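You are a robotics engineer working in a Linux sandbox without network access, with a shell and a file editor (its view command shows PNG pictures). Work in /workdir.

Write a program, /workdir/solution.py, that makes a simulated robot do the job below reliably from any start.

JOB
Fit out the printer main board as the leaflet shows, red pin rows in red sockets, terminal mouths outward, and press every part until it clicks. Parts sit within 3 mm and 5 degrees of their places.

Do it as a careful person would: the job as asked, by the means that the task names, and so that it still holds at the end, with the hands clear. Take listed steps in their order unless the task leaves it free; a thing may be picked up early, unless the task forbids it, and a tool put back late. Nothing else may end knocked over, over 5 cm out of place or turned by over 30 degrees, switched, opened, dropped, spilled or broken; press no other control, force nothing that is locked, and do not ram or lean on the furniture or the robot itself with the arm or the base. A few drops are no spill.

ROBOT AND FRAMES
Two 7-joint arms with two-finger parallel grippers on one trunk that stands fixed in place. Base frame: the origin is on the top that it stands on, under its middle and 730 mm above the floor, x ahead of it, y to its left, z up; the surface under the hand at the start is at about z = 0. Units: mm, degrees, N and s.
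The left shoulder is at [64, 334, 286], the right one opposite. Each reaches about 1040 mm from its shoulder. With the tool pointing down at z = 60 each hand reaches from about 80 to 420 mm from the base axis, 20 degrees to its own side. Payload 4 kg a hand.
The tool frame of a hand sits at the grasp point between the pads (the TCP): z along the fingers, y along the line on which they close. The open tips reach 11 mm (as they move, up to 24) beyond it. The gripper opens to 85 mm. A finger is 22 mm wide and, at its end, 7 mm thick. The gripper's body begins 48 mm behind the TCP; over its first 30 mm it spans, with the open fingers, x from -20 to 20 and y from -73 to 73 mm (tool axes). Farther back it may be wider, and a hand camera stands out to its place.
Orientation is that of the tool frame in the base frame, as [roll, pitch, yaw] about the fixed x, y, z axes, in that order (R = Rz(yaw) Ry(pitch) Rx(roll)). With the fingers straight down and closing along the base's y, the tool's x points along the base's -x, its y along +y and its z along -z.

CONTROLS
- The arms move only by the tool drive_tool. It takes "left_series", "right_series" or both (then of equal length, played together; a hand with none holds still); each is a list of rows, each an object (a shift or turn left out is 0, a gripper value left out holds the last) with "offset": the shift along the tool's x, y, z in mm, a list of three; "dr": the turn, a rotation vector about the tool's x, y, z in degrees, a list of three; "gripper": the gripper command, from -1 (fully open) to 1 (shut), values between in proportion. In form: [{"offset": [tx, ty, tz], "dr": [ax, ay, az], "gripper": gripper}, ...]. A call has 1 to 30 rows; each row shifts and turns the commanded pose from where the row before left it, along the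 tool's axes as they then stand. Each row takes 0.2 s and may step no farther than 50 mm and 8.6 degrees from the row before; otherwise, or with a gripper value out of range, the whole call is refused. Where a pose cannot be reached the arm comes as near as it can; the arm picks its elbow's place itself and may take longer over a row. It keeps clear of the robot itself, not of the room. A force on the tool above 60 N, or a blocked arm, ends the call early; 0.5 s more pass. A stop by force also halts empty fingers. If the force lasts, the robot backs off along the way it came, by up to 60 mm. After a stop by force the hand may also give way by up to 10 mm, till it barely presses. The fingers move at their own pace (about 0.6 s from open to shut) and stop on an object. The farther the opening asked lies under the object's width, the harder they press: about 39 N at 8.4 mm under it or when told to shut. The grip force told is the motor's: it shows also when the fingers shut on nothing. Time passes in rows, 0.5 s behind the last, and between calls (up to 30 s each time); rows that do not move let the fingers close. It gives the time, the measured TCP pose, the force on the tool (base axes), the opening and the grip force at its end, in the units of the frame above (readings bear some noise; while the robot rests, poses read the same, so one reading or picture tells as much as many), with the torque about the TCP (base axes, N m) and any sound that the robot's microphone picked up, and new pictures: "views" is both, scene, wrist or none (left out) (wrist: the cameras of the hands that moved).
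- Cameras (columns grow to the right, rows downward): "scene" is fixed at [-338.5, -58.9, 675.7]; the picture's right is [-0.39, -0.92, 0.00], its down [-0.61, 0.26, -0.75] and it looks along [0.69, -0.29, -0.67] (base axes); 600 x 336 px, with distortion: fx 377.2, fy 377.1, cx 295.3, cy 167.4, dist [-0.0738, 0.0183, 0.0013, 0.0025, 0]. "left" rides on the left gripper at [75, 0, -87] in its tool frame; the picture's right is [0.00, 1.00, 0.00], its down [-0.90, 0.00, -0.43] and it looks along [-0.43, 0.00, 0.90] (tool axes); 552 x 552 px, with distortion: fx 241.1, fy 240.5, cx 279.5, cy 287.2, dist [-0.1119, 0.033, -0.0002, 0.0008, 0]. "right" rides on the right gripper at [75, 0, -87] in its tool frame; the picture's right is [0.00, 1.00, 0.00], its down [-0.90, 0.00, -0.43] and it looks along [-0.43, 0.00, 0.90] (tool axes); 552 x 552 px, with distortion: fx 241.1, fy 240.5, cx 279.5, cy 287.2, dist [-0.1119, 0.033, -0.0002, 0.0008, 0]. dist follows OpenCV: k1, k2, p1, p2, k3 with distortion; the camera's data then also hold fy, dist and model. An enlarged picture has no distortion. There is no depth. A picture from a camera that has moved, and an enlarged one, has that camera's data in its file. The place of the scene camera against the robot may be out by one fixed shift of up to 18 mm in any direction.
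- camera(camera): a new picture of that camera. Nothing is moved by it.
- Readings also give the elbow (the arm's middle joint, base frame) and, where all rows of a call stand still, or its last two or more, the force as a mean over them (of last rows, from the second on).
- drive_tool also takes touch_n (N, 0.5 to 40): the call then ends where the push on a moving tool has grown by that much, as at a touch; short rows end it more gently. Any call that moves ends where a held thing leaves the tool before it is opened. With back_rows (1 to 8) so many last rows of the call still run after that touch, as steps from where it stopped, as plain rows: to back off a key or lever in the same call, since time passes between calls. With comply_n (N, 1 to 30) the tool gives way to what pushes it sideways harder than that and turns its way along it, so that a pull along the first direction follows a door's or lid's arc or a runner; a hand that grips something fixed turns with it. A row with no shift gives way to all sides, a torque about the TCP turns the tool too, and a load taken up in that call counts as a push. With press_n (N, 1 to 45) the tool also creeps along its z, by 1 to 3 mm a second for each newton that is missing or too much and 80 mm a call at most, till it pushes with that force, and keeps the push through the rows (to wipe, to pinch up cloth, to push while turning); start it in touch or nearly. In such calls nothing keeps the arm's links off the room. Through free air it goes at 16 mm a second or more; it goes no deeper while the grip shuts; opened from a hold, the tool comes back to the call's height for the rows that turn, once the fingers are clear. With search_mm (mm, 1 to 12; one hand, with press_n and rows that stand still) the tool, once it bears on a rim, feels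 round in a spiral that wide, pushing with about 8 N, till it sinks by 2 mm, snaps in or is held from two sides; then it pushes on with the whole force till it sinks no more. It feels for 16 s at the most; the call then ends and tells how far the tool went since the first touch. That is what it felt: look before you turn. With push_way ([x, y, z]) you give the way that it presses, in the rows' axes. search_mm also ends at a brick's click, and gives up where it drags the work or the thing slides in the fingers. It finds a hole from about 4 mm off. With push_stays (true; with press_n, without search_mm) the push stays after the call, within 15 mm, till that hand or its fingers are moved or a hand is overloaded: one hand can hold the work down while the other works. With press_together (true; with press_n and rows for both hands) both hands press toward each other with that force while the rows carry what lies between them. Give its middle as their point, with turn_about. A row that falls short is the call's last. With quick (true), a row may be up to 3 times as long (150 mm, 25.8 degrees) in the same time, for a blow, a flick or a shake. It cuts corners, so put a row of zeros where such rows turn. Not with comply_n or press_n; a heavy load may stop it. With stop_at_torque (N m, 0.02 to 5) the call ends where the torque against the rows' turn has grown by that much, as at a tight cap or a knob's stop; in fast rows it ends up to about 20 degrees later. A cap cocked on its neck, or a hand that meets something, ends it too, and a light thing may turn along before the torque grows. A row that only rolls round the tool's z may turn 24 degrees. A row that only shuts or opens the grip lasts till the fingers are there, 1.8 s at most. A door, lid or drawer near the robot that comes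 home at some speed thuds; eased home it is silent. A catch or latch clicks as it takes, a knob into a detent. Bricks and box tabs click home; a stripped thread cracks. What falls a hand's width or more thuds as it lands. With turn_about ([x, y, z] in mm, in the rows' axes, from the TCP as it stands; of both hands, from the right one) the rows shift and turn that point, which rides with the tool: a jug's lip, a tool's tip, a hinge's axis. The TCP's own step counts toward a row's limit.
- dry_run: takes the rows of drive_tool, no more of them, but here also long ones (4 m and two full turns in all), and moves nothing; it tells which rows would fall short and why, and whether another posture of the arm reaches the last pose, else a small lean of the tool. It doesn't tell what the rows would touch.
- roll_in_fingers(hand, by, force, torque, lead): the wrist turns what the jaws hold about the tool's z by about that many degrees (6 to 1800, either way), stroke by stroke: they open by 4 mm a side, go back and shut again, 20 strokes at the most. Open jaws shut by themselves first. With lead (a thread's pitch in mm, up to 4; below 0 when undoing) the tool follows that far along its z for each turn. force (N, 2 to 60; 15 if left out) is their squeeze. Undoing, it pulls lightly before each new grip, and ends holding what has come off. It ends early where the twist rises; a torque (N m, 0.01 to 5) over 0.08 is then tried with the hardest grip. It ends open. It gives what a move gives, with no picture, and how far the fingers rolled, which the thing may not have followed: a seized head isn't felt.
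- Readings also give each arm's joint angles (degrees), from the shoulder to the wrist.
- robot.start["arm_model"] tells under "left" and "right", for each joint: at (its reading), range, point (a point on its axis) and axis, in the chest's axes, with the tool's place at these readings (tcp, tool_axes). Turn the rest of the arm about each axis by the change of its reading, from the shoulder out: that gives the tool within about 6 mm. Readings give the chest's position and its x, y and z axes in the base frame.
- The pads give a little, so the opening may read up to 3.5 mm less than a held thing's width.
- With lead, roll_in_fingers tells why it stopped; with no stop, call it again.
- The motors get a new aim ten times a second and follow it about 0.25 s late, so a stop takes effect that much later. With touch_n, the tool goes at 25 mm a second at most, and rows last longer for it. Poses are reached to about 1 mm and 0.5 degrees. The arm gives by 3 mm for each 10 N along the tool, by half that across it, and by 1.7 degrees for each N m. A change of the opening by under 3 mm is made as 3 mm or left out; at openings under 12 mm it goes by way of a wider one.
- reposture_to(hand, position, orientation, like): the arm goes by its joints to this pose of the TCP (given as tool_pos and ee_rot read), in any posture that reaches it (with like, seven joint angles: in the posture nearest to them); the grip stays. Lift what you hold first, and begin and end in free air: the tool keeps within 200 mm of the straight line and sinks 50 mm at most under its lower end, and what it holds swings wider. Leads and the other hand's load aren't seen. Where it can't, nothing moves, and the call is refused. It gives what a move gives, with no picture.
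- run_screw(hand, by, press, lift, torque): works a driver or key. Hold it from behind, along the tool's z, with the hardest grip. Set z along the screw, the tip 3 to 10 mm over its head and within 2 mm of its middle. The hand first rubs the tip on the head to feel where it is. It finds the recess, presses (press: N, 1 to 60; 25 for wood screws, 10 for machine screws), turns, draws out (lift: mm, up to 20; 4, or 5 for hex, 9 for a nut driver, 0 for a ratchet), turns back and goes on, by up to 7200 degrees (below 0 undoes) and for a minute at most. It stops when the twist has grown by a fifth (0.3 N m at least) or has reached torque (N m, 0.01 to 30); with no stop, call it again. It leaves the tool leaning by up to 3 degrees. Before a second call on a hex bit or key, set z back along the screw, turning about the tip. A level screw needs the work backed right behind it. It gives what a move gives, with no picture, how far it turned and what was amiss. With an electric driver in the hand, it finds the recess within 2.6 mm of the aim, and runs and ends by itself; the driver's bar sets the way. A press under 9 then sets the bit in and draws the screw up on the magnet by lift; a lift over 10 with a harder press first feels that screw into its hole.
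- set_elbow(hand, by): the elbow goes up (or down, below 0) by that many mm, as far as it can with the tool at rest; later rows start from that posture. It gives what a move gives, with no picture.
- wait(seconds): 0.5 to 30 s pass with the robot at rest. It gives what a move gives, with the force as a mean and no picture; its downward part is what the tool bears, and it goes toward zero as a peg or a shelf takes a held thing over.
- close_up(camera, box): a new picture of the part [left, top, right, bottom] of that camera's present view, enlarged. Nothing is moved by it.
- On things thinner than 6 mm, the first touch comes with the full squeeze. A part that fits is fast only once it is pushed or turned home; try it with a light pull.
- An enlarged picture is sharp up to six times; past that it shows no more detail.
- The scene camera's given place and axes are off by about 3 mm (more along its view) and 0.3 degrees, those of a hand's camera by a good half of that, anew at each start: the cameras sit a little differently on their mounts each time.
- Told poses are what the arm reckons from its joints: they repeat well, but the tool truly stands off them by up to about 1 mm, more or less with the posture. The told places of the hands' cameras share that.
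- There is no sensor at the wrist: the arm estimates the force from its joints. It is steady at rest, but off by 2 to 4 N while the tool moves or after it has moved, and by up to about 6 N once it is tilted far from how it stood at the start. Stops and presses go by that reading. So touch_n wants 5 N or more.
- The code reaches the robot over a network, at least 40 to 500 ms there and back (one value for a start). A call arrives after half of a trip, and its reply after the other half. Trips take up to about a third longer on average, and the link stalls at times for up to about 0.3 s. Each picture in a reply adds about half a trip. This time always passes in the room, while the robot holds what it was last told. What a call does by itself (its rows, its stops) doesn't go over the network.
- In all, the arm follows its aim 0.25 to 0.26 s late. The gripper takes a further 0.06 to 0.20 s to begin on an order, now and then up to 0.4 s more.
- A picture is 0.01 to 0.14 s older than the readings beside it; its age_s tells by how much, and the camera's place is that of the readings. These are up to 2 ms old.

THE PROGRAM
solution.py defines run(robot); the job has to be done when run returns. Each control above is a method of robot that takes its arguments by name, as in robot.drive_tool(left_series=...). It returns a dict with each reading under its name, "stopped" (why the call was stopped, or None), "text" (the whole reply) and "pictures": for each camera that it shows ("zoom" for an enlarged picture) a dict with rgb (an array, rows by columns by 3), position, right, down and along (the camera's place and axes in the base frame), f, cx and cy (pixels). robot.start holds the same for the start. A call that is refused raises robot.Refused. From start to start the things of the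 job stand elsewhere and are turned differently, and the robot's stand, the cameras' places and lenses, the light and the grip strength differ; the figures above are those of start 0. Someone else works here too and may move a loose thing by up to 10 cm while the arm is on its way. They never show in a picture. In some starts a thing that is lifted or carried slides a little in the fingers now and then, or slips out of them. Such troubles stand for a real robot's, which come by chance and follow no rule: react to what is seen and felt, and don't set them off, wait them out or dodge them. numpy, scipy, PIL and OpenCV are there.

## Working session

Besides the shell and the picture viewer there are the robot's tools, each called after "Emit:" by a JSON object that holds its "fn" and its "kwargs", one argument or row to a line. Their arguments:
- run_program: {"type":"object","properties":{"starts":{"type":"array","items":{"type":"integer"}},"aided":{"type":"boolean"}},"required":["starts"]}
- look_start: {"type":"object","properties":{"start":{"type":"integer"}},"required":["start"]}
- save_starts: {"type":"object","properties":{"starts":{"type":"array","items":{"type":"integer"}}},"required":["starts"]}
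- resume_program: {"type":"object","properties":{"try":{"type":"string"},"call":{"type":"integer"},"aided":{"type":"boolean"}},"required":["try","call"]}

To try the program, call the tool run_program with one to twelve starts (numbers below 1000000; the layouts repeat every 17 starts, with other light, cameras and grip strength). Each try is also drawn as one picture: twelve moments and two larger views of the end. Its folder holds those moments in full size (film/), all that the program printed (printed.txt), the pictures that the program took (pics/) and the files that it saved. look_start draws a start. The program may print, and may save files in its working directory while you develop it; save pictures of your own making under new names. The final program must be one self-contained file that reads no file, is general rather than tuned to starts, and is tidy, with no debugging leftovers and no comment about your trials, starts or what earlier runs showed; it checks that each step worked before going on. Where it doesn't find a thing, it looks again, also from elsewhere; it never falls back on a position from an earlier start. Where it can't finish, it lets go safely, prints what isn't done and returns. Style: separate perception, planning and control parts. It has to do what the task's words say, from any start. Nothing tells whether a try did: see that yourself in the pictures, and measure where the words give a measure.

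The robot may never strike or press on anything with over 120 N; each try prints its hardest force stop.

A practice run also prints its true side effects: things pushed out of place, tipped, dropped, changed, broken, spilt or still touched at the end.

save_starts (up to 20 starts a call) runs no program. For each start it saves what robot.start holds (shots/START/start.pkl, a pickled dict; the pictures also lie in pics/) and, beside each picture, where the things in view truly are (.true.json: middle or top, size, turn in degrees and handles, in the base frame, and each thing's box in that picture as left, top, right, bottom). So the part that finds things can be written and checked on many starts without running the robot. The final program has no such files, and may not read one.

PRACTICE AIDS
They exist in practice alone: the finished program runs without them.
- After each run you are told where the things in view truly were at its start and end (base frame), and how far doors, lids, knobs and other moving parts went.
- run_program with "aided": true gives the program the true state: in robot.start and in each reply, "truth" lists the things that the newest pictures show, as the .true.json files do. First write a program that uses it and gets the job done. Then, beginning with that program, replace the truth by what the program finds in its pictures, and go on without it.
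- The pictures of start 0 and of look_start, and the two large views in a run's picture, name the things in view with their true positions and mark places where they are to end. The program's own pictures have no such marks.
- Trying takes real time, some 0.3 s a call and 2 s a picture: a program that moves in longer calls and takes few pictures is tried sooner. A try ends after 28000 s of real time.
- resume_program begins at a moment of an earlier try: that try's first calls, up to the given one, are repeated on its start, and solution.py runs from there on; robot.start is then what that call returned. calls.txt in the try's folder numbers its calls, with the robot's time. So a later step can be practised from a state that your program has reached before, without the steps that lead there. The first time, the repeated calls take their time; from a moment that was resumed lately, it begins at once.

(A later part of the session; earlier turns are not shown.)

```bash
cd /workdir && cat src/25_fit.py src/27_find.py
```

```text
# ======================================================================
# Perception: the pose of a known shape
# ======================================================================

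WORTH = {BLACK: (1, 1.2), GREY: (0.1, 0.6), WHITE: (0.2, 1)}     # of a pixel that has, or lacks, such a common colour


def nudged(T, step, about):
    """The pose T, shifted by step[:3] and turned by the rotation vector step[3:] about a point."""
    R = Rotation.from_rotvec(step[3:]).as_matrix()
    return frame(R, step[:3] + about - R @ about) @ T


class Evidence:
    """For each pixel of a view near a place, how much it speaks for each colour of a shape."""

    def __init__(self, view, shape, place, others=Boxes()):
        self.view, self.shape = view, shape
        self.scale = float(view.scale(place))
        self.grain = max(1.0, self.scale * shape.radius / 50)
        self.corner = view.project(place) - 100 * self.grain
        grid = (self.corner + np.stack(np.meshgrid(np.arange(201), np.arange(201)), -1) * self.grain).astype(np.float32)
        rgb = cv2.remap(cv2.GaussianBlur(view.smooth, (0, 0), self.grain / 3), grid, None, cv2.INTER_LINEAR)
        hidden = view.covered(view.fingers + others)
        known = cv2.remap((~hidden).astype(np.uint8), grid, None, cv2.INTER_NEAREST) > 0
        known[[0, -1]] = known[:, [0, -1]] = False
        self.weights = np.zeros((WHITE + 1, 201, 201), np.float32)
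        self.likeness = np.zeros((WHITE + 1, 201, 201), np.float32)
        for colour in set(shape.colours):
            like = likeness(rgb, colour)
            for_it, against = WORTH.get(colour, (2, 2))
            self.likeness[colour] = np.where(known, like, np.nan)
            self.weights[colour] = known * (like * for_it - (1 - like) * against)

    def blurred(self, millimetres):
        sigma = millimetres * self.scale / self.grain
        return np.array([cv2.GaussianBlur(w, (0, 0), sigma) if w.any() else w for w in self.weights])

    def patch(self, colour, place, radius):
        """The pixel in the middle of a colour's patch of about a radius near a place, and the patch's area."""
        like, cells = np.nan_to_num(self.likeness[colour]), np.stack(np.meshgrid(np.arange(201), np.arange(201)), -1)
        middle, cell = (self.view.project(place) - self.corner) / self.grain, self.grain / self.scale
        for _ in range(8):
            mass = like * (np.linalg.norm(cells - middle, axis=2) * cell < radius) + 1e-9
            middle = np.tensordot(mass, cells, 2) / mass.sum()
        return self.corner + middle * self.grain, mass.sum() * cell ** 2

    def showing(self, rotations, places):
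        """How large each point of the shape's skin shows, for many rotations and places."""
        _, areas, _, shows = self.shape.skin
        toward = (unit(self.view.eye - places)[..., None, :] @ rotations)[:, 0].astype(np.float32)
        return np.maximum(toward @ areas.T.astype(np.float32), 0) * shows[np.argmax(toward @ DIRECTIONS.T, axis=1)]

    def scores(self, weights, rotations, places):
        """How well the shape explains the view, for many rotations and places of its middle."""
        points, _, colours, _ = self.shape.skin
        view, seen = self.view, self.showing(rotations, places)
        R = (view.pose[:3, :3].T @ rotations).astype(np.float32)
        middle = view.local(places).astype(np.float32)
        p = R @ (points - self.shape.middle).T.astype(np.float32) + middle[..., None]
        scale = np.float32(view.f) / np.maximum(p[:, 2], 10)
        u, v = (np.clip((p[:, i] * scale + np.float32(view.centre[i] - self.corner[i])) / np.float32(self.grain) + 0.5,
                        0, 200).astype(np.int32) for i in (0, 1))
        return np.sum(weights.ravel()[(colours * 201 + v) * 201 + u] * seen * scale ** 2, axis=1) / self.scale ** 2

    def verdict(self, T):
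        """The exact score of one pose, and the share of its visible surface that has the right colour."""
        cells = np.stack(np.meshgrid(np.arange(201), np.arange(201)), -1).reshape(-1, 2)
        pixels = self.corner + cells * self.grain
        near = np.linalg.norm(pixels - self.view.project(apply(T, self.shape.middle)), axis=1)
        some = near < self.shape.radius * self.scale * 1.1
        cells, rays = cells[some], self.view.rays(pixels[some])
        colours = self.shape.first_hits(apply(inverse(T), self.view.eye), rays @ T[:3, :3])[1]
        hit = colours != OPEN
        index = colours[hit], cells[hit, 1], cells[hit, 0]
        like = self.likeness[index]
        like = like[np.isfinite(like)]
        return self.weights[index].sum() * (self.grain / self.scale) ** 2, like.mean() if len(like) > 30 else np.nan


def centred_on(colour, shape, evidence, rotations, place):
    """For each rotation, where the shape's middle is if its colour makes the patch that is seen near a place."""
    points, _, colours, _ = shape.skin
    own = points[colours == colour] - shape.middle
    radius = 1.1 * np.linalg.norm(own - own.mean(axis=0), axis=1).max()
    A, b = np.eye(3) * 0.01, np.tile(place * 0.01, (len(rotations), 1))
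    for e in evidence:
        pixel, area = e.patch(colour, place, radius)
        if area > 6:
            seen = e.showing(rotations, place)[:, colours == colour] + 1e-6
            offsets = (rotations @ (seen @ own / seen.sum(axis=1, keepdims=True))[..., None])[..., 0]
            across = np.eye(3) - np.outer(*[e.view.rays(pixel)] * 2)
            A, b = A + across, b + (e.view.eye - offsets) @ across
    return b @ np.linalg.inv(A)


def rough_poses(shape, evidence, R, p, slack, keep=6, alike=(np.eye(3),)):
    """From many rotations and places of the shape's middle, a few distinct poses that explain the views best."""
    random = np.random.default_rng(2)

    def scored(weights, R, p):
        return np.concatenate([sum(e.scores(w, R[i:i + 600], p[i:i + 600]) for e, w in zip(evidence, weights))
                               for i in range(0, len(R), 600)])

    def distinct(R, p, score, count, degrees):
        kept, left = [], np.argsort(-score)
        while len(kept) < count and len(left):
            kept.append(left[0])
            nearness = np.einsum("nij,kij->nk", R[left], R[left[0]] @ np.array(alike)).max(axis=1)
            left = left[(nearness < 1 + 2 * np.cos(np.radians(degrees))) | (np.linalg.norm(p[left] - p[left[0]], axis=1) > size / 3)]
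        return R[kept], p[kept], score[kept]

    size = shape.radius
    score = scored([e.blurred(size / 10) for e in evidence], R, p)
    for count, apart, blur, rounds in ((48, 17, size / 14, ((slack, 7), (slack / 2, 7), (slack / 3, 5))),
                                       (14, 20, size / 30, ((0.8, 5), (0.5, 4), (0.4, 3), (0.3, 2), (0.2, 1.5)))):
        R, p, score = distinct(R, p, score, count, apart)
        weights, tries, rows = [e.blurred(blur) for e in evidence], 40, np.arange(len(R))
        for step, degrees in rounds:
            shifts = random.normal(0, step, (len(R), tries, 3))
            spins = random.normal(0, np.radians(degrees), (len(R), tries, 3))
            shifts[:, 0] = spins[:, 0] = 0

            def varied(shifts, spins):
                turned = Rotation.from_rotvec(spins.reshape(-1, 3)).as_matrix().reshape(len(R), -1, 3, 3) @ R[:, None]
                places = p[:, None] + shifts
                return turned, places, scored(weights, turned.reshape(-1, 3, 3), places.reshape(-1, 3)).reshape(len(R), -1)

            order = np.argsort(-varied(shifts, spins)[2], axis=1)
            picks = [[a[rows[:, None], order[:, :n]].mean(axis=1) for n in (1, 3, 8)] for a in (shifts, spins)]
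            turned, places, scores = varied(*(np.stack(pick, axis=1) for pick in picks))
            best = scores.argmax(axis=1)
            R, p, score = turned[rows, best], places[rows, best], scores[rows, best]
    R, p, score = distinct(R, p, score, keep, 15)
    return [frame(r, middle - r @ shape.middle) for r, middle in zip(R, p)]


class Outline:
    """The edges of a shape that should show in a view, and where they are found."""

    def __init__(self, shape, T, view, reach, blockers):
        eye = apply(inverse(T), view.eye)
        points = apply(T, shape.edge_points)
        pixels = view.project(points)
        along = (view.project(points + 0.1 * shape.edge_ways @ T[:3, :3].T) - pixels) * 10
        sight = shape.edge_probes - eye
        distance = np.linalg.norm(sight, axis=1)
        i = np.nonzero(view.inside(pixels, 6) & (np.linalg.norm(along, axis=1) > 0.25 * view.scale(points)))[0]
        i = i[shape.first_hits(eye, unit(sight[i]))[0] > distance[i]]
        if len(blockers):
            i = i[blockers.entries(view.eye, unit(points[i] - view.eye)).min(axis=1) > distance[i] - 0.8]
        self.expected, self.view = len(i), view
        self.points, self.weights = np.zeros((0, 3)), np.zeros(0)
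        if not len(i):
            return
        pixels, along = pixels[i], unit(along[i])
        across = along[:, ::-1] * (1, -1)
        sides = [shape.first_hits(eye, view.rays(pixels + way * across) @ T[:3, :3])[1] for way in (-1.5, 1.5)]
        weights = np.where(sides[0] == sides[1], 0.3, 1.0)
        weights *= np.where((sides[0] == GOLD) | (sides[1] == GOLD), 0.2 if reach < 1 else 0.01, 1)
        offsets, quality = self.search(view.smooth, pixels, along, across, sides, weights,
                                       max(reach * float(np.median(view.scale(points[i]))), 1.5))
        self.expected = weights.sum()
        found = quality > 0
        self.points, self.across = shape.edge_points[i[found]], across[found]
        self.pixels, self.weights = (pixels + offsets[:, None] * across)[found], (weights * quality)[found]

    @staticmethod
    def search(picture, pixels, along, across, sides, weights, reach):
        """For each edge point, the offset of the step in colour that fits it best, and how well."""
        steps = np.arange(-np.ceil(reach) - 2.5, np.ceil(reach) + 2.6, 0.5)
        line = pixels[:, None] + steps[:, None] * across[:, None]
        profile = sum(cv2.remap(picture, (line + k * along[:, None]).astype(np.float32), None, cv2.INTER_LINEAR,
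                                borderMode=cv2.BORDER_REPLICATE) for k in (-1.5, 0, 1.5)) / 3
        root = np.sqrt(profile + 0.05)
        slope = np.linalg.norm(root[:, 4:] - root[:, :-4], axis=2)[:, 1:-1]
        middle = slope[:, 1:-1]
        quality = (middle >= slope[:, 2:]) * (middle > slope[:, :-2]) * ramp(middle, 0.055, 0.07)
        ends = profile[:, :-8], profile[:, 8:]
        for own, other, here, there in ((*sides, *ends), (*sides[::-1], *ends[::-1])):
            for colour in set(own) - {OPEN}:
                rows = own == colour
                doubt = 0.1 if colour in HUES and colour != GREEN else 0.4
                quality[rows] *= doubt + (1 - doubt) * likeness(here[rows], colour)
                rows &= (other != colour) & (colour in HUES)
                if rows.any():
                    quality[rows] *= 1 - 0.7 * likeness(there[rows], colour)
        worth, steps = quality * np.sqrt(middle), steps[4:-4]
        shifts = np.array(list(itertools.product(np.linspace(-reach, reach, 13), repeat=2)))
        near = np.max(worth[:, None] * np.exp(-((steps - steps[:, None]) / max(reach / 4, 0.7)) ** 2), axis=2)
        columns = np.clip(np.round((across @ shifts.T - steps[0]) * 2), 0, len(steps) - 1).astype(int)
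        votes = weights @ np.take_along_axis(near, columns, axis=1)
        common = across @ shifts[np.argmax(votes * np.exp(-np.sum(shifts ** 2, axis=1) / (3 * reach) ** 2))]
        best = np.argmax(worth * np.exp(-((steps - common[:, None]) / max(reach * 0.7, 1.5)) ** 2), axis=1)
        rows = np.arange(len(best))
        a, b, c = (slope[rows, best + k] for k in range(3))
        return steps[best] + np.clip(0.25 * (a - c) / np.minimum(a - 2 * b + c, -1e-9), -0.3, 0.3), quality[rows, best]

    def misfit(self, T):
        """The points at a pose, their misses in mm, and the ways in which these grow."""
        view, points = self.view, apply(T, self.points)
        local = view.local(points)
        misses = np.sum((view.project(points) - self.pixels) * self.across, axis=1) * local[:, 2] / view.f
        depthwise = -np.sum(self.across * local[:, :2], axis=1) / local[:, 2]
        return points, misses, np.column_stack([self.across, depthwise]) @ view.pose[:3, :3].T

    def equations(self, T, about, tolerance):
        """Normal equations for a small step of the pose about a point."""
        if len(self.points) < 4:
            return np.zeros((6, 6)), np.zeros(6)
        points, misses, ways = self.misfit(T)
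        blur = np.hypot(0.05, 0.4 / np.median(self.view.scale(points)))
        weights = self.weights / (1 + (misses / max(tolerance, blur)) ** 2) ** 2
        weights *= min(1.0, 20 / weights.sum()) / blur ** 2
        J = np.hstack([ways, np.cross(points - about, ways)])
        return J.T @ (J * weights[:, None]), -J.T @ (misses * weights)

    def support(self, T):
        """The share of the expected edges that is found in place."""
        if len(self.points) < 4:
            return 0.0
        points, misses, _ = self.misfit(T)
        limit = np.hypot(0.2, 1.2 / self.view.scale(points))
        return float(np.sum(self.weights / (1 + (misses / limit) ** 4)) / self.expected)


def weight_of(millimetres, degrees):
    """The 6 x 6 weight of a step of a pose that is known to so much along and about each axis."""
    return np.diag(np.concatenate([np.broadcast_to(millimetres, 3), np.radians(np.broadcast_to(degrees, 3))]) ** -2.0)


def step_between(Ta, Tb, point):
    """The step from one pose to another about a point that rides with them."""
    return np.concatenate([apply(Tb, point) - apply(Ta, point),
                           Rotation.from_matrix(Tb[:3, :3] @ Ta[:3, :3].T).as_rotvec()])


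def view_weight(view, place, radius):
    """How far one view can be trusted at best: the arm is not exact, and a thing's size tells little of its range."""
    spread = np.linalg.inv(weight_of(0.25, np.hypot(0.12, 6 / radius)))
    spread[:3, :3] += np.outer(*[(place - view.eye) * 0.2 / radius] * 2)
    return np.linalg.inv(spread)


class Fit:
    """A pose fitted to the edges in some views, with its weight and the share of the edges that agree.

    A prior is a pose with the weight of a step away from it.
    """

    def __init__(self, shape, T, views, reaches=(1.2, 0.7, 0.4), blockers=Boxes(), prior=None):
        for reach in reaches:
            outlines = [Outline(shape, T, view, reach, view.fingers + blockers) for view in views]
            for tolerance in (reach, reach / 2, reach / 3):
                about = apply(T, shape.middle)
                A, b = np.zeros((6, 6)), np.zeros(6)
                for outline in outlines:
                    H, g = outline.equations(T, about, tolerance)
                    give = H @ np.linalg.inv(H + view_weight(outline.view, about, shape.radius))
                    A, b = A + H - give @ H, b + g - give @ g
                self.weight = A
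                if prior is not None:
                    A, b = A + prior[1], b + prior[1] @ step_between(T, prior[0], shape.middle)
                damping = weight_of(4 * reach, np.degrees(4 * reach / shape.radius))
                T = nudged(T, np.linalg.solve(A + damping, b), about)
        expected = [outline.expected for outline in outlines]
        self.pose = T
        self.support = float(np.dot([outline.support(T) for outline in outlines], expected) / max(sum(expected), 8))


def mount_error(shape, views, fits):
    """How a hand's camera sits off its told place, from the poses that one thing seems to have in its views."""
    seeming = [view.told @ inverse(view.pose) @ fit.pose for view, fit in zip(views, fits)]
    middle = apply(seeming[0], shape.middle)
    A, b = np.zeros((12, 12)), np.zeros(12)
    A[:6, :6], A[6:, 6:] = weight_of(50, 20), weight_of(1.7, 0.2)
    for view, fit, T in zip(views, fits, seeming):
        R, weight = view.pose[:3, :3], fit.weight * ramp(fit.support, 0.25, 0.15)
        J = np.hstack([np.eye(6), -np.block([[R, np.cross(R.T, middle - view.eye).T], [np.zeros((3, 3)), R]])])
        A, b = A + J.T @ weight @ J, b + J.T @ weight @ step_between(seeming[0], T, shape.middle)
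    return nudged(np.eye(4), np.linalg.solve(A, b)[6:], np.zeros(3))
class Sighting:
    """A thing of a kind at a fitted pose, judged by its colours and its edges."""

    def __init__(self, kind, fit, evidence):
        self.kind, self.pose, self.support = kind, fit.pose, fit.support
        scores, shares = np.array([e.verdict(fit.pose) for e in evidence]).T
        self.score = scores.sum()
        self.match = float(np.mean(shares[np.isfinite(shares)])) if np.isfinite(shares).any() else 0.0
        self.merit = self.score * (0.5 + fit.support)
        self.clear = True           # whether it stands out from its twins

    @property
    def credible(self):
        return self.match > 0.6 and self.support > 0.3


def recognise(kind, views, place, others=Boxes()):
    """The best sighting of a kind of thing near a place; other things are neither it nor see-through."""
    shape = kind.shape
    evidence = [Evidence(view, shape, place, others.grown(0.5)) for view in views]
    places = np.concatenate([centred_on(colour, shape, evidence, kind.ways, place) for colour in kind.marks])
    rough = rough_poses(shape, evidence, np.tile(kind.ways, (len(kind.marks), 1, 1)), places,
                        0.9 + shape.radius / 22, 5, kind.alike)
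    reaches = (min(shape.radius / 5, 5), min(shape.radius / 7, 3), 1.5, 1, 0.6, 0.4)

    def sighted(T):
        return Sighting(kind, Fit(shape, T, views, reaches, others), evidence)

    best = max(map(sighted, rough), key=lambda sighting: sighting.merit)
    for twin in kind.twins:
        pair = sorted([best, sighted(best.pose @ twin)], key=lambda sighting: -sighting.merit)
        if np.allclose(twin[:3, 2], Z):
            pair.sort(key=lambda sighting: -sighting.score)
            pair[0].clear = pair[0].score - pair[1].score > 20
        best = pair[0]
    return best


def lined_up(shape, T, view, reach, others=Boxes()):
    """The pose T, shifted across a view to where the shape's colours fit best."""
    middle = apply(T, shape.middle)
    evidence = Evidence(view, shape, middle, others)
    steps = np.linspace(-reach, reach, 21)
    shifts = np.array(list(itertools.product(steps, steps))) @ aligning(Z, middle - view.eye)[:, :2].T
    scores = evidence.scores(evidence.blurred(reach / 8), np.tile(T[:3, :3], (len(shifts), 1, 1)), middle + shifts)
    return moved(T, shifts[np.argmax(scores)])


def calibrate(views, T):
    """From views of the main board by one hand, that camera's mount error and the board's pose."""
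    shape, error = BOARD.shape, np.eye(4)
    for reach in (8, 3):
        fits = [Fit(shape, lined_up(shape, T, view, reach), [view], (3, 2, 1, 0.6, 0.4),
                    prior=(T, weight_of(5, (1, 1, 2)))) for view in views]
        error = mount_error(shape, views, fits)
        for view in views:
            view.correct(error)
        joint = Fit(shape, T, views, (3, 1.5, 0.8, 0.4))
        T = joint.pose
    return error, joint


# ======================================================================
# Perception: the bench as a whole
# ======================================================================

def level_grid(u, v, z):
    return apply(BENCH, np.stack(np.broadcast_arrays(u, v, z), axis=-1))


def find_work_board(views):
    """The pose whose outline follows the work board's wooden rim best, and the share of it that does."""
    length, width, height = WORK_BOARD_SIZE
    u, v = np.meshgrid(np.arange(-80, 800.0), np.arange(-300, 330.0))
    total, count = np.zeros(u.shape, np.float32), np.zeros(u.shape, np.float32)
    for view in views:
        red, green, blue = np.moveaxis(view.smooth, -1, 0)
        warmth = (red - blue) / (red + green + blue + 0.1)
        warmth = np.maximum(warmth, np.median(warmth[green > 0.5]) - 0.01)
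        rim = np.minimum(cv2.morphologyEx(warmth, cv2.MORPH_TOPHAT, np.ones((11, 11))) / 0.04, 1)
        values, shown = view.sample(rim, level_grid(u, v, height - 1))
        shown &= ~view.sample(view.covered(view.arms), level_grid(u, v, height))[0]
        total, count = total + values * shown, count + shown
    rim = total / np.maximum(count, 1)
    along, across = np.linspace(-0.5, 0.5, 60) * length, np.linspace(-0.5, 0.5, 40) * width
    outline = np.array([(x, side * width / 2) for x in along for side in (-1, 1)]
                       + [(side * length / 2, y) for y in across for side in (-1, 1)])
    best = np.array([350, 10, 0.0])
    for blur, reach, degrees in ((2.5, np.arange(-120, 121, 4), np.arange(-20, 20.1, 1)),
                                 (1.2, np.arange(-5, 5.1, 0.5), np.arange(-1, 1.01, 0.1))):
        picture, found = cv2.GaussianBlur(rim, (0, 0), blur), []
        middles = best[:2] + np.array(list(itertools.product(reach, reach)))
        for yaw in best[2] + degrees:
            cells = middles[:, None] + outline @ turn(Z, yaw)[:2, :2].T - (u[0, 0], v[0, 0])
            votes = cv2.remap(picture, cells.astype(np.float32), None, cv2.INTER_LINEAR).mean(axis=1)
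            found.append((votes.max(), *middles[votes.argmax()], yaw))
        share, *best = max(found)
        best = np.array(best)
    return BENCH @ frame(turn(Z, best[2]), (*best[:2], 0)), share


def find_leaflet(views):
    """The middle of the leaflet's foot as a pose, from the sloping plane on which two views agree, and how well."""
    width, height = LEAFLET_SIZE
    slope = turn(X, -LEAFLET_LEAN) @ Z

    def details(blur):
        found = []
        for view in views:
            grey, known = view.smooth.mean(axis=2), ~view.covered(view.arms.grown(3))
            detail = cv2.GaussianBlur(grey, (0, 0), blur) - cv2.GaussianBlur(grey, (0, 0), 3 * blur)
            found.append(np.tanh(detail / 0.03) * known)
        return found

    def agreement(pictures, T, xs, step):
        points = apply(T, xs[:, None, None] * X + np.arange(15, height, step)[:, None] * slope)
        return np.prod([np.multiply(*view.sample(picture, points)) for view, picture in zip(views, pictures)], axis=0)

    best = (150.0, 0.0)
    for blur, step, shifts, degrees in ((4, 12, np.arange(-130, 151, 6), np.arange(-36, 37, 2)),
                                        (1.5, 6, np.arange(-8, 8.1, 1), np.arange(-2, 2.1, 0.25))):
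        pictures, xs = details(blur), np.arange(-260, 261, step)
        best = max(itertools.product(best[0] + shifts, best[1] + degrees),
                   key=lambda at: agreement(pictures, BENCH @ frame(turn(Z, at[1]), (380, at[0], 0)), xs, step).sum())
    T, xs = BENCH @ frame(turn(Z, best[1]), (380, best[0], 0)), np.arange(-450, 451, 2)
    profile = agreement(pictures, T, xs, 2).mean(axis=1)
    inside = np.convolve(profile, np.hanning(width / 2) ** 0.02, "same") / (width / 2)
    near_best = inside > 0.99 * inside.max()
    return T @ shift(xs[near_best].mean()), inside.max()


def leaflet_boxes(T):
    width, height = LEAFLET_SIZE
    sheet = Boxes.spanning([(-width / 2 - 12, width / 2 + 12, -3, 40, -10, height + 5)])
    return (sheet.at(frame(turn(X, -LEAFLET_LEAN))) + Boxes.spanning([(-width / 2 - 12, width / 2 + 12, 130, 200, 0, 220)])).at(T)


class Lead:
    """A patch of colour that no known thing accounts for."""

    def __init__(self, colour, place, area):
        self.colour, self.place, self.area = colour, place, area


LEAST_AREA = {NAVY: 25, RED: 14, YELLOW: 40, LIME: 50, ORANGE: 50, BLACK: 450}


def find_leads(view, known):
    """The patches of the kit's colours in a view that lie on the bench and outside the known boxes."""
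    unknown, leads = ~view.covered(view.arms + known), []
    for colour, least in LEAST_AREA.items():
        like = likeness(view.smooth, colour)
        if colour == NAVY:
            like = np.maximum(like, likeness(view.smooth, BLUE))
        mask = ((like > 0.6) & unknown).astype(np.uint8)
        if colour in (BLACK, LIME):
            mask = cv2.morphologyEx(mask, cv2.MORPH_OPEN, np.ones((5, 5)))
        _, _, sizes, centres = cv2.connectedComponentsWithStats(mask)
        for pixels, centre in zip(sizes[1:, cv2.CC_STAT_AREA], centres[1:]):
            place = view.on_level(centre, 16)
            area = pixels / view.scale(place) ** 2
            u, v, _ = apply(inverse(BENCH), place)
            if area > least and -150 < u < 780 and -330 < v < WALL_CLEAR_TO:
                leads.append(Lead(colour, place, area))
    return leads
```

```bash
cd /workdir && cat src/30_world.py src/40_kin.py src/45_motion.py src/47_sight.py src/60_arm.py src/65_crew.py
```

```text
# ======================================================================
# Perception: what is known of the bench
# ======================================================================

class Thing:
    """A thing of a known kind at a known pose."""

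    def __init__(self, kind, pose):
        self.kind, self.pose = kind, pose
        self.seat = None            # the seat that it has been pressed into

    @property
    def middle(self):
        return apply(self.pose, self.kind.shape.middle)

    @property
    def solid(self):
        return self.kind.solid.at(self.pose)


class World:
    """The things found so far, and the room that is kept clear of for want of a closer look."""

    def __init__(self):
        self.room = cell_boxes() + Boxes.spanning([(-2000, 2000, -2000, 2000, -50, 0)])
        self.unexplored = Boxes.spanning([(-900, 900, -900, 900, 0, 100), (220, 900, -900, 900, 0, SURVEY_HEIGHT - 50)])
        self.leaflet = Boxes()
        self.things = []

    def all(self, kind):
        return [thing for thing in self.things if thing.kind is kind]

    def the(self, kind):
        return next(iter(self.all(kind)), None)

    def obstacles(self, *without):
        return sum((thing.solid for thing in self.things if thing not in without),
                   self.room + self.unexplored + self.leaflet)


# ======================================================================
# Planning: kinematics
# ======================================================================

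class Kinematics:
    """Closed-form kinematics of one arm, built from the robot's own description of it."""

    def __init__(self, model, chest):
        points = np.array(model["point"] + [model["tcp"]], float)
        axes = unit(model["axis"])
        tool = np.array(model["tool_axes"], float).T
        for i, reading in enumerate(model["at"]):
            R = turn(axes[i], -reading)
            points[i + 1:] = (points[i + 1:] - points[i]) @ R.T + points[i]
            axes[i + 1:] = axes[i + 1:] @ R.T
            tool = R @ tool
        self.sign = np.round(axes.sum(axis=1))
        self.limits = np.radians(model["range"])
        self.shoulder = np.array([points[0, 0], points[0, 1], points[1, 2]]) + chest
        self.upper = points[3, 2] - points[1, 2]
        self.fore = points[5, 2] - points[3, 2]
        self.hand = points[7, 2] - points[5, 2]
        self.side_upper = points[2, 1] - points[0, 1]
        self.side_fore = points[6, 1] - points[2, 1]
        self.mount = np.round(tool)

    def forward(self, q):
        """Elbow, wrist and tool pose for a stack of postures (radians)."""
        a = np.atleast_2d(q) * self.sign
        R = turns(2, a[:, 0]) @ turns(1, a[:, 1])
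        elbow = self.shoulder + R @ np.array([0, self.side_upper, self.upper])
        R = R @ turns(2, a[:, 2]) @ turns(1, a[:, 3])
        wrist = elbow + R @ np.array([0, self.side_fore, self.fore])
        R = R @ turns(2, a[:, 4]) @ turns(1, a[:, 5]) @ turns(2, a[:, 6]) @ self.mount
        T = np.tile(np.eye(4), (len(a), 1, 1))
        T[:, :3, :3], T[:, :3, 3] = R, wrist + R[:, :, 2] * self.hand
        return elbow, wrist, T

    def backward(self, T, twists):
        """All postures that reach T with the upper arm's twist among those given."""
        W = T[:3, 3] - T[:3, 2] * self.hand - self.shoulder
        a3 = np.repeat(np.asarray(twists, float) * self.sign[2], 4)
        back = np.tile([1, 1, -1, -1], len(twists))
        flip = np.tile([1, -1, 1, -1], len(twists))
        c3, s3 = np.cos(a3), np.sin(a3)
        d1, d2, L1, L2 = self.side_upper, self.side_fore, self.upper, self.fore
        A, B = 2 * L1 * L2, 2 * d1 * L2 * s3
        C = W @ W - L1 ** 2 - L2 ** 2 - d1 ** 2 - d2 ** 2 - 2 * d1 * d2 * c3
        with np.errstate(invalid="ignore"):
            a4 = np.arctan2(B, A) + np.arccos(C / np.hypot(A, B))
            wx = L2 * np.sin(a4) * c3 - d2 * s3
            wy = L2 * np.sin(a4) * s3 + d2 * c3 + d1
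            wz = L1 + L2 * np.cos(a4)
            out = back * np.sqrt(W[0] ** 2 + W[1] ** 2 - wy ** 2)
        a2 = np.arctan2(out, W[2]) - np.arctan2(wx, wz)
        a1 = np.arctan2(W[1], W[0]) - np.arctan2(wy, out)
        R = turns(2, a1) @ turns(1, a2) @ turns(2, a3) @ turns(1, a4)
        M = R.transpose(0, 2, 1) @ (T[:3, :3] @ self.mount.T)
        a6 = flip * np.arccos(np.clip(M[:, 2, 2], -1, 1))
        a5 = np.arctan2(flip * M[:, 1, 2], flip * M[:, 0, 2])
        a7 = np.arctan2(flip * M[:, 2, 1], -flip * M[:, 2, 0])
        q = np.stack([a1, a2, a3, a4, a5, a6, a7], axis=1) * self.sign
        q = (q + np.pi) % (2 * np.pi) - np.pi
        return q[self.margin(q) > 0]

    def margin(self, q):
        """Least room to a joint's stop, in degrees."""
        room = np.minimum(q - self.limits[:, 0], self.limits[:, 1] - q)
        return np.degrees(np.nan_to_num(room, nan=-1.0).min(axis=-1))


# ======================================================================
# Planning: collision-free postures and paths
# ======================================================================

TWISTS = np.radians(np.arange(-160, 161, 10.0))
TRAVEL_MARGIN = 8.0


class Reach:
    """Which postures of one arm are free, and paths between them."""

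    def __init__(self, kinematics):
        self.kin = kinematics
        x, y, z = kinematics.shoulder
        self.base = Boxes.column(x, y, 53, 0, z - 110) + Boxes.column(x, y, 66, z - 110, z + 55)
        self.random = np.random.default_rng(0)

    def links(self, q):
        """Balls along the upper arm and the forearm, their radii, and the tool poses."""
        elbow, wrist, T = self.kin.forward(q)
        up, fore = np.array([0.2, 0.4, 0.6, 0.8, 1.0]), np.array([0.25, 0.5, 0.75, 1.0])
        shoulder = self.kin.shoulder
        balls = np.concatenate([shoulder + up[:, None] * (elbow - shoulder)[:, None],
                                elbow[:, None] + fore[:, None] * (wrist - elbow)[:, None]], axis=1)
        return balls, np.array([62, 58, 58, 62, 72, 60, 52, 50, 60.0]), T

    def body(self, q, opening):
        """The whole arm at one posture, as an obstacle for the other one."""
        elbow, wrist, T = self.kin.forward(q)
        boxes = self.base + hand_boxes(opening).at(T).grown(20)
        for a, b in ((self.kin.shoulder, elbow[0]), (elbow[0], wrist[0])):
            boxes += Boxes((a + b) / 2, aligning(Z, b - a), (75, 75, np.linalg.norm(b - a) / 2 + 70))
        return boxes

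    def links_clear(self, q, obstacles):
        """Whether the links keep off the obstacles and the hand keeps off its own arm."""
        balls, radii, T = self.links(q)
        room = obstacles.distances(balls).min(axis=1).reshape(len(q), -1) - radii
        own = self.base.distances(balls[:, 6:]).min(axis=1).reshape(len(q), -1) - radii[6:]
        hand = HAND_BALLS[:, :3] @ T[:, :3, :3].transpose(0, 2, 1) + T[:, None, :3, 3]
        fold = (np.linalg.norm(hand[:, :, None] - balls[:, None, :4], axis=3)
                - HAND_BALLS[:, 3, None] - radii[:4]).min(axis=(1, 2))
        return (room.min(axis=1) > 8) & (own.min(axis=1) > 8) & (fold > 5)

    def strain(self, q):
        """How awkward postures are: near a stop or a stretched wrist, or with the elbow swung out."""
        elbow, wrist, _ = self.kin.forward(q)
        line = unit(wrist - self.kin.shoulder)
        out = elbow - self.kin.shoulder
        out = unit(out - line * np.sum(out * line, axis=1, keepdims=True))
        up = unit(Z - line * line[:, 2:])
        swing = np.degrees(np.arccos(np.clip(np.sum(out * up, axis=1), -1, 1)))
        d = np.degrees(np.abs(q))
        return ((swing / 35) ** 2 + (np.maximum(25 - self.kin.margin(q), 0) / 14) ** 2
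                + (np.maximum(25 - d[:, 5], 0) / 9) ** 2 + (np.maximum(30 - d[:, 3], 0) / 10) ** 2
                + (np.maximum(d[:, 2] - 90, 0) / 70) ** 2)

    def postures(self, T, obstacles, near=None):
        """Usable postures for a tool pose and their costs, the best first."""
        q = self.kin.backward(T, TWISTS)
        q = q[(self.kin.margin(q) > 4) & (np.abs(q[:, 5]) > np.radians(10)) & (q[:, 3] > np.radians(16))]
        cost = self.strain(q)
        q, cost = q[cost < 7], cost[cost < 7]
        if len(q):
            free = self.links_clear(q, obstacles)
            q, cost = q[free], cost[free]
        if near is not None:
            cost = cost + np.abs(q - near).max(axis=1) / 2 + np.abs(q - near).sum(axis=1) / 8
        order = np.argsort(cost)
        return q[order], cost[order]

    def follow(self, q, T):
        """The posture that a short straight move from q to the pose T ends in, or None."""
        found = self.kin.backward(T, q[2] + np.radians([0, -4, 4, -8, 8]))
        found = found[(self.kin.margin(found) > 3) & (found[:, 3] > np.radians(10))]
        if not len(found):
            return None
        best = found[np.argmin(np.abs(found - q).sum(axis=1))]
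        return best if np.abs(best - q).max() < np.radians(45) else None

    def swing_clear(self, qa, qb, obstacles, hand):
        """Whether the arm may go from one posture to another straight by its joints."""
        count = int(np.degrees(np.abs(qb - qa).max()) / 2) + 2
        q = qa + np.linspace(0, 1, count)[1:, None] * (qb - qa)
        T = self.kin.forward(np.vstack([qa, q]))[2]
        p = T[:, :3, 3]
        chord = unit(p[-1] - p[0])
        along = np.clip((p - p[0]) @ chord, 0, np.linalg.norm(p[-1] - p[0]))
        if (np.linalg.norm(p - p[0] - along[:, None] * chord, axis=1).max() > 120
                or p[:, 2].min() < min(p[0, 2], p[-1, 2]) - 25 or T[:, 2, 2].max() > 0.1):
            return False
        solid = obstacles + self.base
        first = hand.at(T[0]).clearances(solid, TRAVEL_MARGIN + 1).min()
        needed = np.minimum(TRAVEL_MARGIN, first - 0.5 + np.linalg.norm(p[1:] - p[0], axis=1) * 0.1)
        for some in (slice(None, None, 4), slice(None)):
            room = hand.at(T[1:][some]).clearances(solid, TRAVEL_MARGIN + 1).reshape(-1, len(hand)).min(axis=1)
            if (room < needed[some]).any() or not self.links_clear(q[some], obstacles).all():
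                return False
        return True

    def raised(self, q, by):
        """The posture with the tool higher up, or q itself where there is none."""
        for _ in range(int(by / 30)):
            higher = self.follow(q, moved(self.kin.forward(q)[2][0], 30 * Z))
            if higher is None:
                break
            q = higher
        return q

    def path(self, qa, qb, obstacles, hand):
        """Postures to pass on the way from qa to qb, or None."""
        def clear(a, b):
            return self.swing_clear(a, b, obstacles, hand)

        def shortened(way):
            kept, i = [], 0
            while i < len(way) - 1:
                i = next((j for j in range(len(way) - 1, i + 1, -1) if clear(way[i], way[j])), i + 1)
                kept.append(way[i])
            return kept

        if clear(qa, qb):
            return [qb]
        for height in (30, 90, 180):
            a, b = self.raised(qa, height), self.raised(qb, height)
            for pieces in (1, 2, 4):
                way = [qa] + [a + (b - a) * i / pieces for i in range(pieces + 1)] + [qb]
                if all(clear(m, n) for m, n in zip(way, way[1:])):
                    return shortened(way)
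        trees = [[(qa, None)], [(qb, None)]]
        for tree in trees:
            for height in (60, 150):
                high = self.raised(tree[0][0], height)
                if clear(tree[0][0], high) and clear(high, tree[0][0]):
                    tree.append((high, 0))
        for attempt in range(400):
            share = self.random.uniform()
            goal = qa + (qb - qa) * share + self.random.normal(0, 0.25 + attempt / 500, 7)
            goal[1] *= self.random.uniform(0.3, 1)
            goal[3] -= self.random.uniform(0, 0.6)
            goal = np.clip(goal, self.kin.limits[:, 0] + 0.1, self.kin.limits[:, 1] - 0.1)
            met = []
            for tree in trees:
                last = int(np.argmin([np.linalg.norm(q - goal) for q, _ in tree]))
                while np.abs(tree[last][0] - goal).max() > 1e-6:
                    q = tree[last][0]
                    step = q + (goal - q) * min(1, 0.7 / np.abs(goal - q).max())
                    if not (clear(q, step) if tree is trees[0] else clear(step, q)):
                        break
                    tree.append((step, last))
                    last = len(tree) - 1
                else:
                    met.append(last)
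            if len(met) == 2:
                halves = []
                for tree, node in zip(trees, met):
                    halves.append([])
                    while node is not None:
                        halves[-1].append(tree[node][0])
                        node = tree[node][1]
                return shortened(halves[0][::-1] + halves[1][1:])
        return None


# ======================================================================
# Planning: where to look from
# ======================================================================

# the tool's lean, and the angle from the tool's axis at which the place is seen
STANCES = ((0, 0), (0, 15), (0, 30), (0, -14), (-15, 30), (20, -12), (-25, 20), (25, 25), (-35, 5), (40, 25))


def camera_toward(place, yaw, lean, angle, distance):
    """The tool pose whose camera sees a place from a distance."""
    R = pointing_down(yaw, lean)
    return frame(R, place - R @ (CAMERA_MOUNT[:3, 3] + distance * turn(Y, -angle) @ Z))


def in_sight(eye, place, spread, obstacles):
    """The share of a patch around a place that the obstacles leave visible."""
    across = aligning(Z, eye - place)[:, :2].T * spread
    targets = place + np.vstack([np.zeros(3), across, -across])
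    sight = targets - eye
    return np.mean(obstacles.entries(eye, unit(sight)).min(axis=1) > np.linalg.norm(sight, axis=1) - spread - 4)


def viewpoints(reach, now, place, spread, distance, obstacles, hand, earlier=(), slant=25):
    """Postures that look at a place with their costs, the best first; earlier views are to be complemented."""
    solid, found = obstacles + reach.base, []
    for (lean, angle), yaw in itertools.product(STANCES, range(15, 360, 30)):
        for farther in (0, 50, 120):
            T = camera_toward(place, yaw, lean, angle, distance + farther)
            if hand.at(T).clearances(solid, 15).min() > 12:
                break
        else:
            continue
        eye = apply(T, CAMERA_MOUNT[:3, 3])
        way = unit(eye - place)
        cost = farther / 40 + ((np.degrees(np.arccos(way[2])) - slant) / 20) ** 2
        cost += 12 * (1 - in_sight(eye, place, spread, solid))
        for view in earlier:
            parallax = np.degrees(np.arccos(np.clip(way @ unit(view.eye - place), -1, 1)))
            cost += (max(50 - parallax, 0) / 12) ** 2
        found.append((cost, T))
    options = []
    for cost, T in sorted(found, key=lambda option: option[0]):
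        if options and cost > min(option[0] for option in options) + 1:
            break
        postures, costs = reach.postures(T, obstacles, now)
        if len(postures):
            options.append((cost + costs[0], postures[0]))
    return sorted(options, key=lambda option: option[0])


# ======================================================================
# Control: one arm
# ======================================================================

class Setback(Exception):
    """A step did not go as planned."""


class Arm:
    """Moves one hand and keeps track of what it was told."""

    def __init__(self, link, name):
        self.link, self.name = link, name
        start = link.robot.start
        self.reach = Reach(Kinematics(start["arm_model"][name], np.array(start["chest position"])))
        self.lens = start["pictures"][name]
        self.mount_error = np.eye(4)
        self.aim = self.pose
        self.asked_opening = FULL_OPENING
        self.held, self.hold = None, None       # the thing in the fingers, and its pose in the tool frame

    def body(self):
        """The hand with what it holds, in the tool frame."""
        boxes = hand_boxes(self.opening)
        return boxes + self.held.kind.solid.at(self.hold) if self.held else boxes

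    def read(self, key):
        return self.link.readings[f"{self.name}_{key}"]

    @property
    def pose(self):
        return frame(Rotation.from_euler("xyz", self.read("ee_rot"), degrees=True).as_matrix(), self.read("tool_pos"))

    @property
    def posture(self):
        return np.radians(self.read("joint angles"))

    @property
    def opening(self):
        return float(self.read("finger_gap"))

    @property
    def force(self):
        return np.array(self.read("contact_force"), float)

    def drive(self, rows, **options):
        reply = self.link.call("drive_tool", **{f"{self.name}_series": rows}, **options)
        if reply["stopped"]:
            self.aim = self.pose
        return reply

    def slide(self, T, step=20.0, settle=0, **options):
        """Take the tool straight to a pose; gives the reason if it was stopped on the way."""
        count = int(np.ceil(max(distance_between(self.aim, T) / step, angle_between(self.aim, T) / 6, 1)))
        poses = [blend(self.aim, T, i / count) for i in range(count + 1)]
        rows = []
        for a, b in zip(poses, poses[1:]):
            D = inverse(a) @ b
            rows.append({"offset": D[:3, 3].tolist(),
                         "dr": Rotation.from_matrix(D[:3, :3]).as_rotvec(degrees=True).tolist()})
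        rows += [{}] * settle
        for first in range(0, len(rows), 30):
            stopped = self.drive(rows[first:first + 30], **options)["stopped"]
            if stopped:
                return stopped
        self.aim = T
        return None

    def swing(self, q):
        """Go to a posture by the joints."""
        T = self.reach.kin.forward(q)[2][0]
        orientation = Rotation.from_matrix(T[:3, :3]).as_euler("xyz", degrees=True)
        try:
            reply = self.link.call("reposture_to", hand=self.name, position=T[:3, 3].tolist(),
                                   orientation=orientation.tolist(), like=np.degrees(q).tolist())
        except self.link.robot.Refused as refusal:
            raise Setback(f"the {self.name} arm refused a move: {refusal}")
        self.aim = T
        if reply["stopped"] or distance_between(self.pose, T) > 5:
            self.aim = self.pose
            raise Setback(f"the {self.name} arm stopped on its way: {reply['stopped']}")

    def set_opening(self, opening):
        self.asked_opening = float(np.clip(opening, 0, FULL_OPENING))
        self.drive([{"gripper": 1 - 2 * self.asked_opening / FULL_OPENING}])

    def look(self, point, radius):
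        """An enlarged picture of what lies within a radius of a point."""
        lens = self.lens
        p = apply(inverse(self.pose @ CAMERA_MOUNT @ self.mount_error), point)
        if p[2] < 20:
            raise Setback("the place is behind the camera")
        span = p[:2] / p[2] + np.array([[-1, -1], [1, 1], [-1, 1], [1, -1]]) * radius / p[2]
        r2 = np.minimum(np.sum(span ** 2, axis=1, keepdims=True), 2.5)
        pixels = span * (1 + lens["dist"][0] * r2 + lens["dist"][1] * r2 ** 2) * lens["f"] + (lens["cx"], lens["cy"])
        size = lens["rgb"].shape[0]
        half = np.clip(np.ptp(pixels, axis=0).max() / 2, size / 12, size / 2)
        middle = np.clip((pixels.min(axis=0) + pixels.max(axis=0)) / 2, half, size - half)
        box = np.round(np.concatenate([middle - half, middle + half])).astype(int).tolist()
        picture = self.link.call("close_up", camera=self.name, box=box)["pictures"]["zoom"]
        view = View(picture["rgb"], picture["f"], picture["cx"], picture["cy"],
                    camera_pose(picture), self.mount_error, self.opening)
        view.hand = self.name
        return view


class Link:
    """The connection to the robot, with its newest readings and the sounds it heard."""

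    def __init__(self, robot):
        self.robot = robot
        self.readings = dict(robot.start)
        self.heard = []

    def call(self, control, **arguments):
        reply = getattr(self.robot, control)(**arguments)
        self.readings.update(reply)
        self.heard += [line for line in reply["text"].splitlines() if "sound" in line or "heard" in line]
        return reply


# ======================================================================
# Control: the two arms together
# ======================================================================

class Crew:
    """One arm works at a time, while the other one waits out of the way."""

    def __init__(self, robot, world):
        self.link, self.world = Link(robot), world
        self.arms = {name: Arm(self.link, name) for name in HANDS}
        self.parked = {name: arm.reach.postures(PARKED[name], world.room)[0][0] for name, arm in self.arms.items()}

    def other(self, arm):
        return self.arms[HANDS[1 - HANDS.index(arm.name)]]

    def obstacles(self, arm, *without):
        """What an arm has to keep clear of once the other one is parked."""
        other = self.other(arm)
        return self.world.obstacles(*without) + other.reach.body(self.parked[other.name], FULL_OPENING)

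    def is_parked(self, arm):
        return np.abs(arm.posture - self.parked[arm.name]).max() < np.radians(8)

    def park(self, arm):
        if not self.is_parked(arm):
            self.move(arm, self.parked[arm.name])

    def rise(self, arm):
        """From its start, take a hand away from the wall and up above the things on the bench."""
        place = arm.aim[:3, 3]
        inward = 1 - 190 / max(BENCH[:3, 1] @ place, 190)
        for step in (-inward * place * (1, 1, 0), Z * max(SURVEY_HEIGHT - place[2], 0)):
            if step.any():
                arm.slide(moved(arm.aim, step), 30)

    def move(self, arm, posture):
        other = self.other(arm)
        obstacles = self.world.obstacles(arm.held) + other.reach.body(other.posture, other.opening)
        way = arm.reach.path(arm.posture, posture, obstacles, arm.body())
        if way is None:
            raise Setback(f"no free way for the {arm.name} arm")
        for q in way:
            arm.swing(q)

    def travel(self, arm, posture):
        self.park(self.other(arm))
        self.move(arm, posture)

    def look(self, place, radius, distance, earlier=(), arms=None, slant=25):
        """A picture of a place from a viewpoint that adds to the earlier ones."""
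        options = []
        for arm in arms or self.arms.values():
            found = viewpoints(arm.reach, arm.posture, place, min(radius / 3, 12), distance, self.obstacles(arm),
                               arm.body(), earlier, slant)
            options += [(cost + 2 * (not self.is_parked(self.other(arm))), arm, q) for cost, q in found[:3]]
        for _, arm, posture in sorted(options, key=lambda option: option[0]):
            try:
                self.travel(arm, posture)
            except Setback:
                continue
            return arm.look(place, radius)
        raise Setback("no viewpoint on the place")
```

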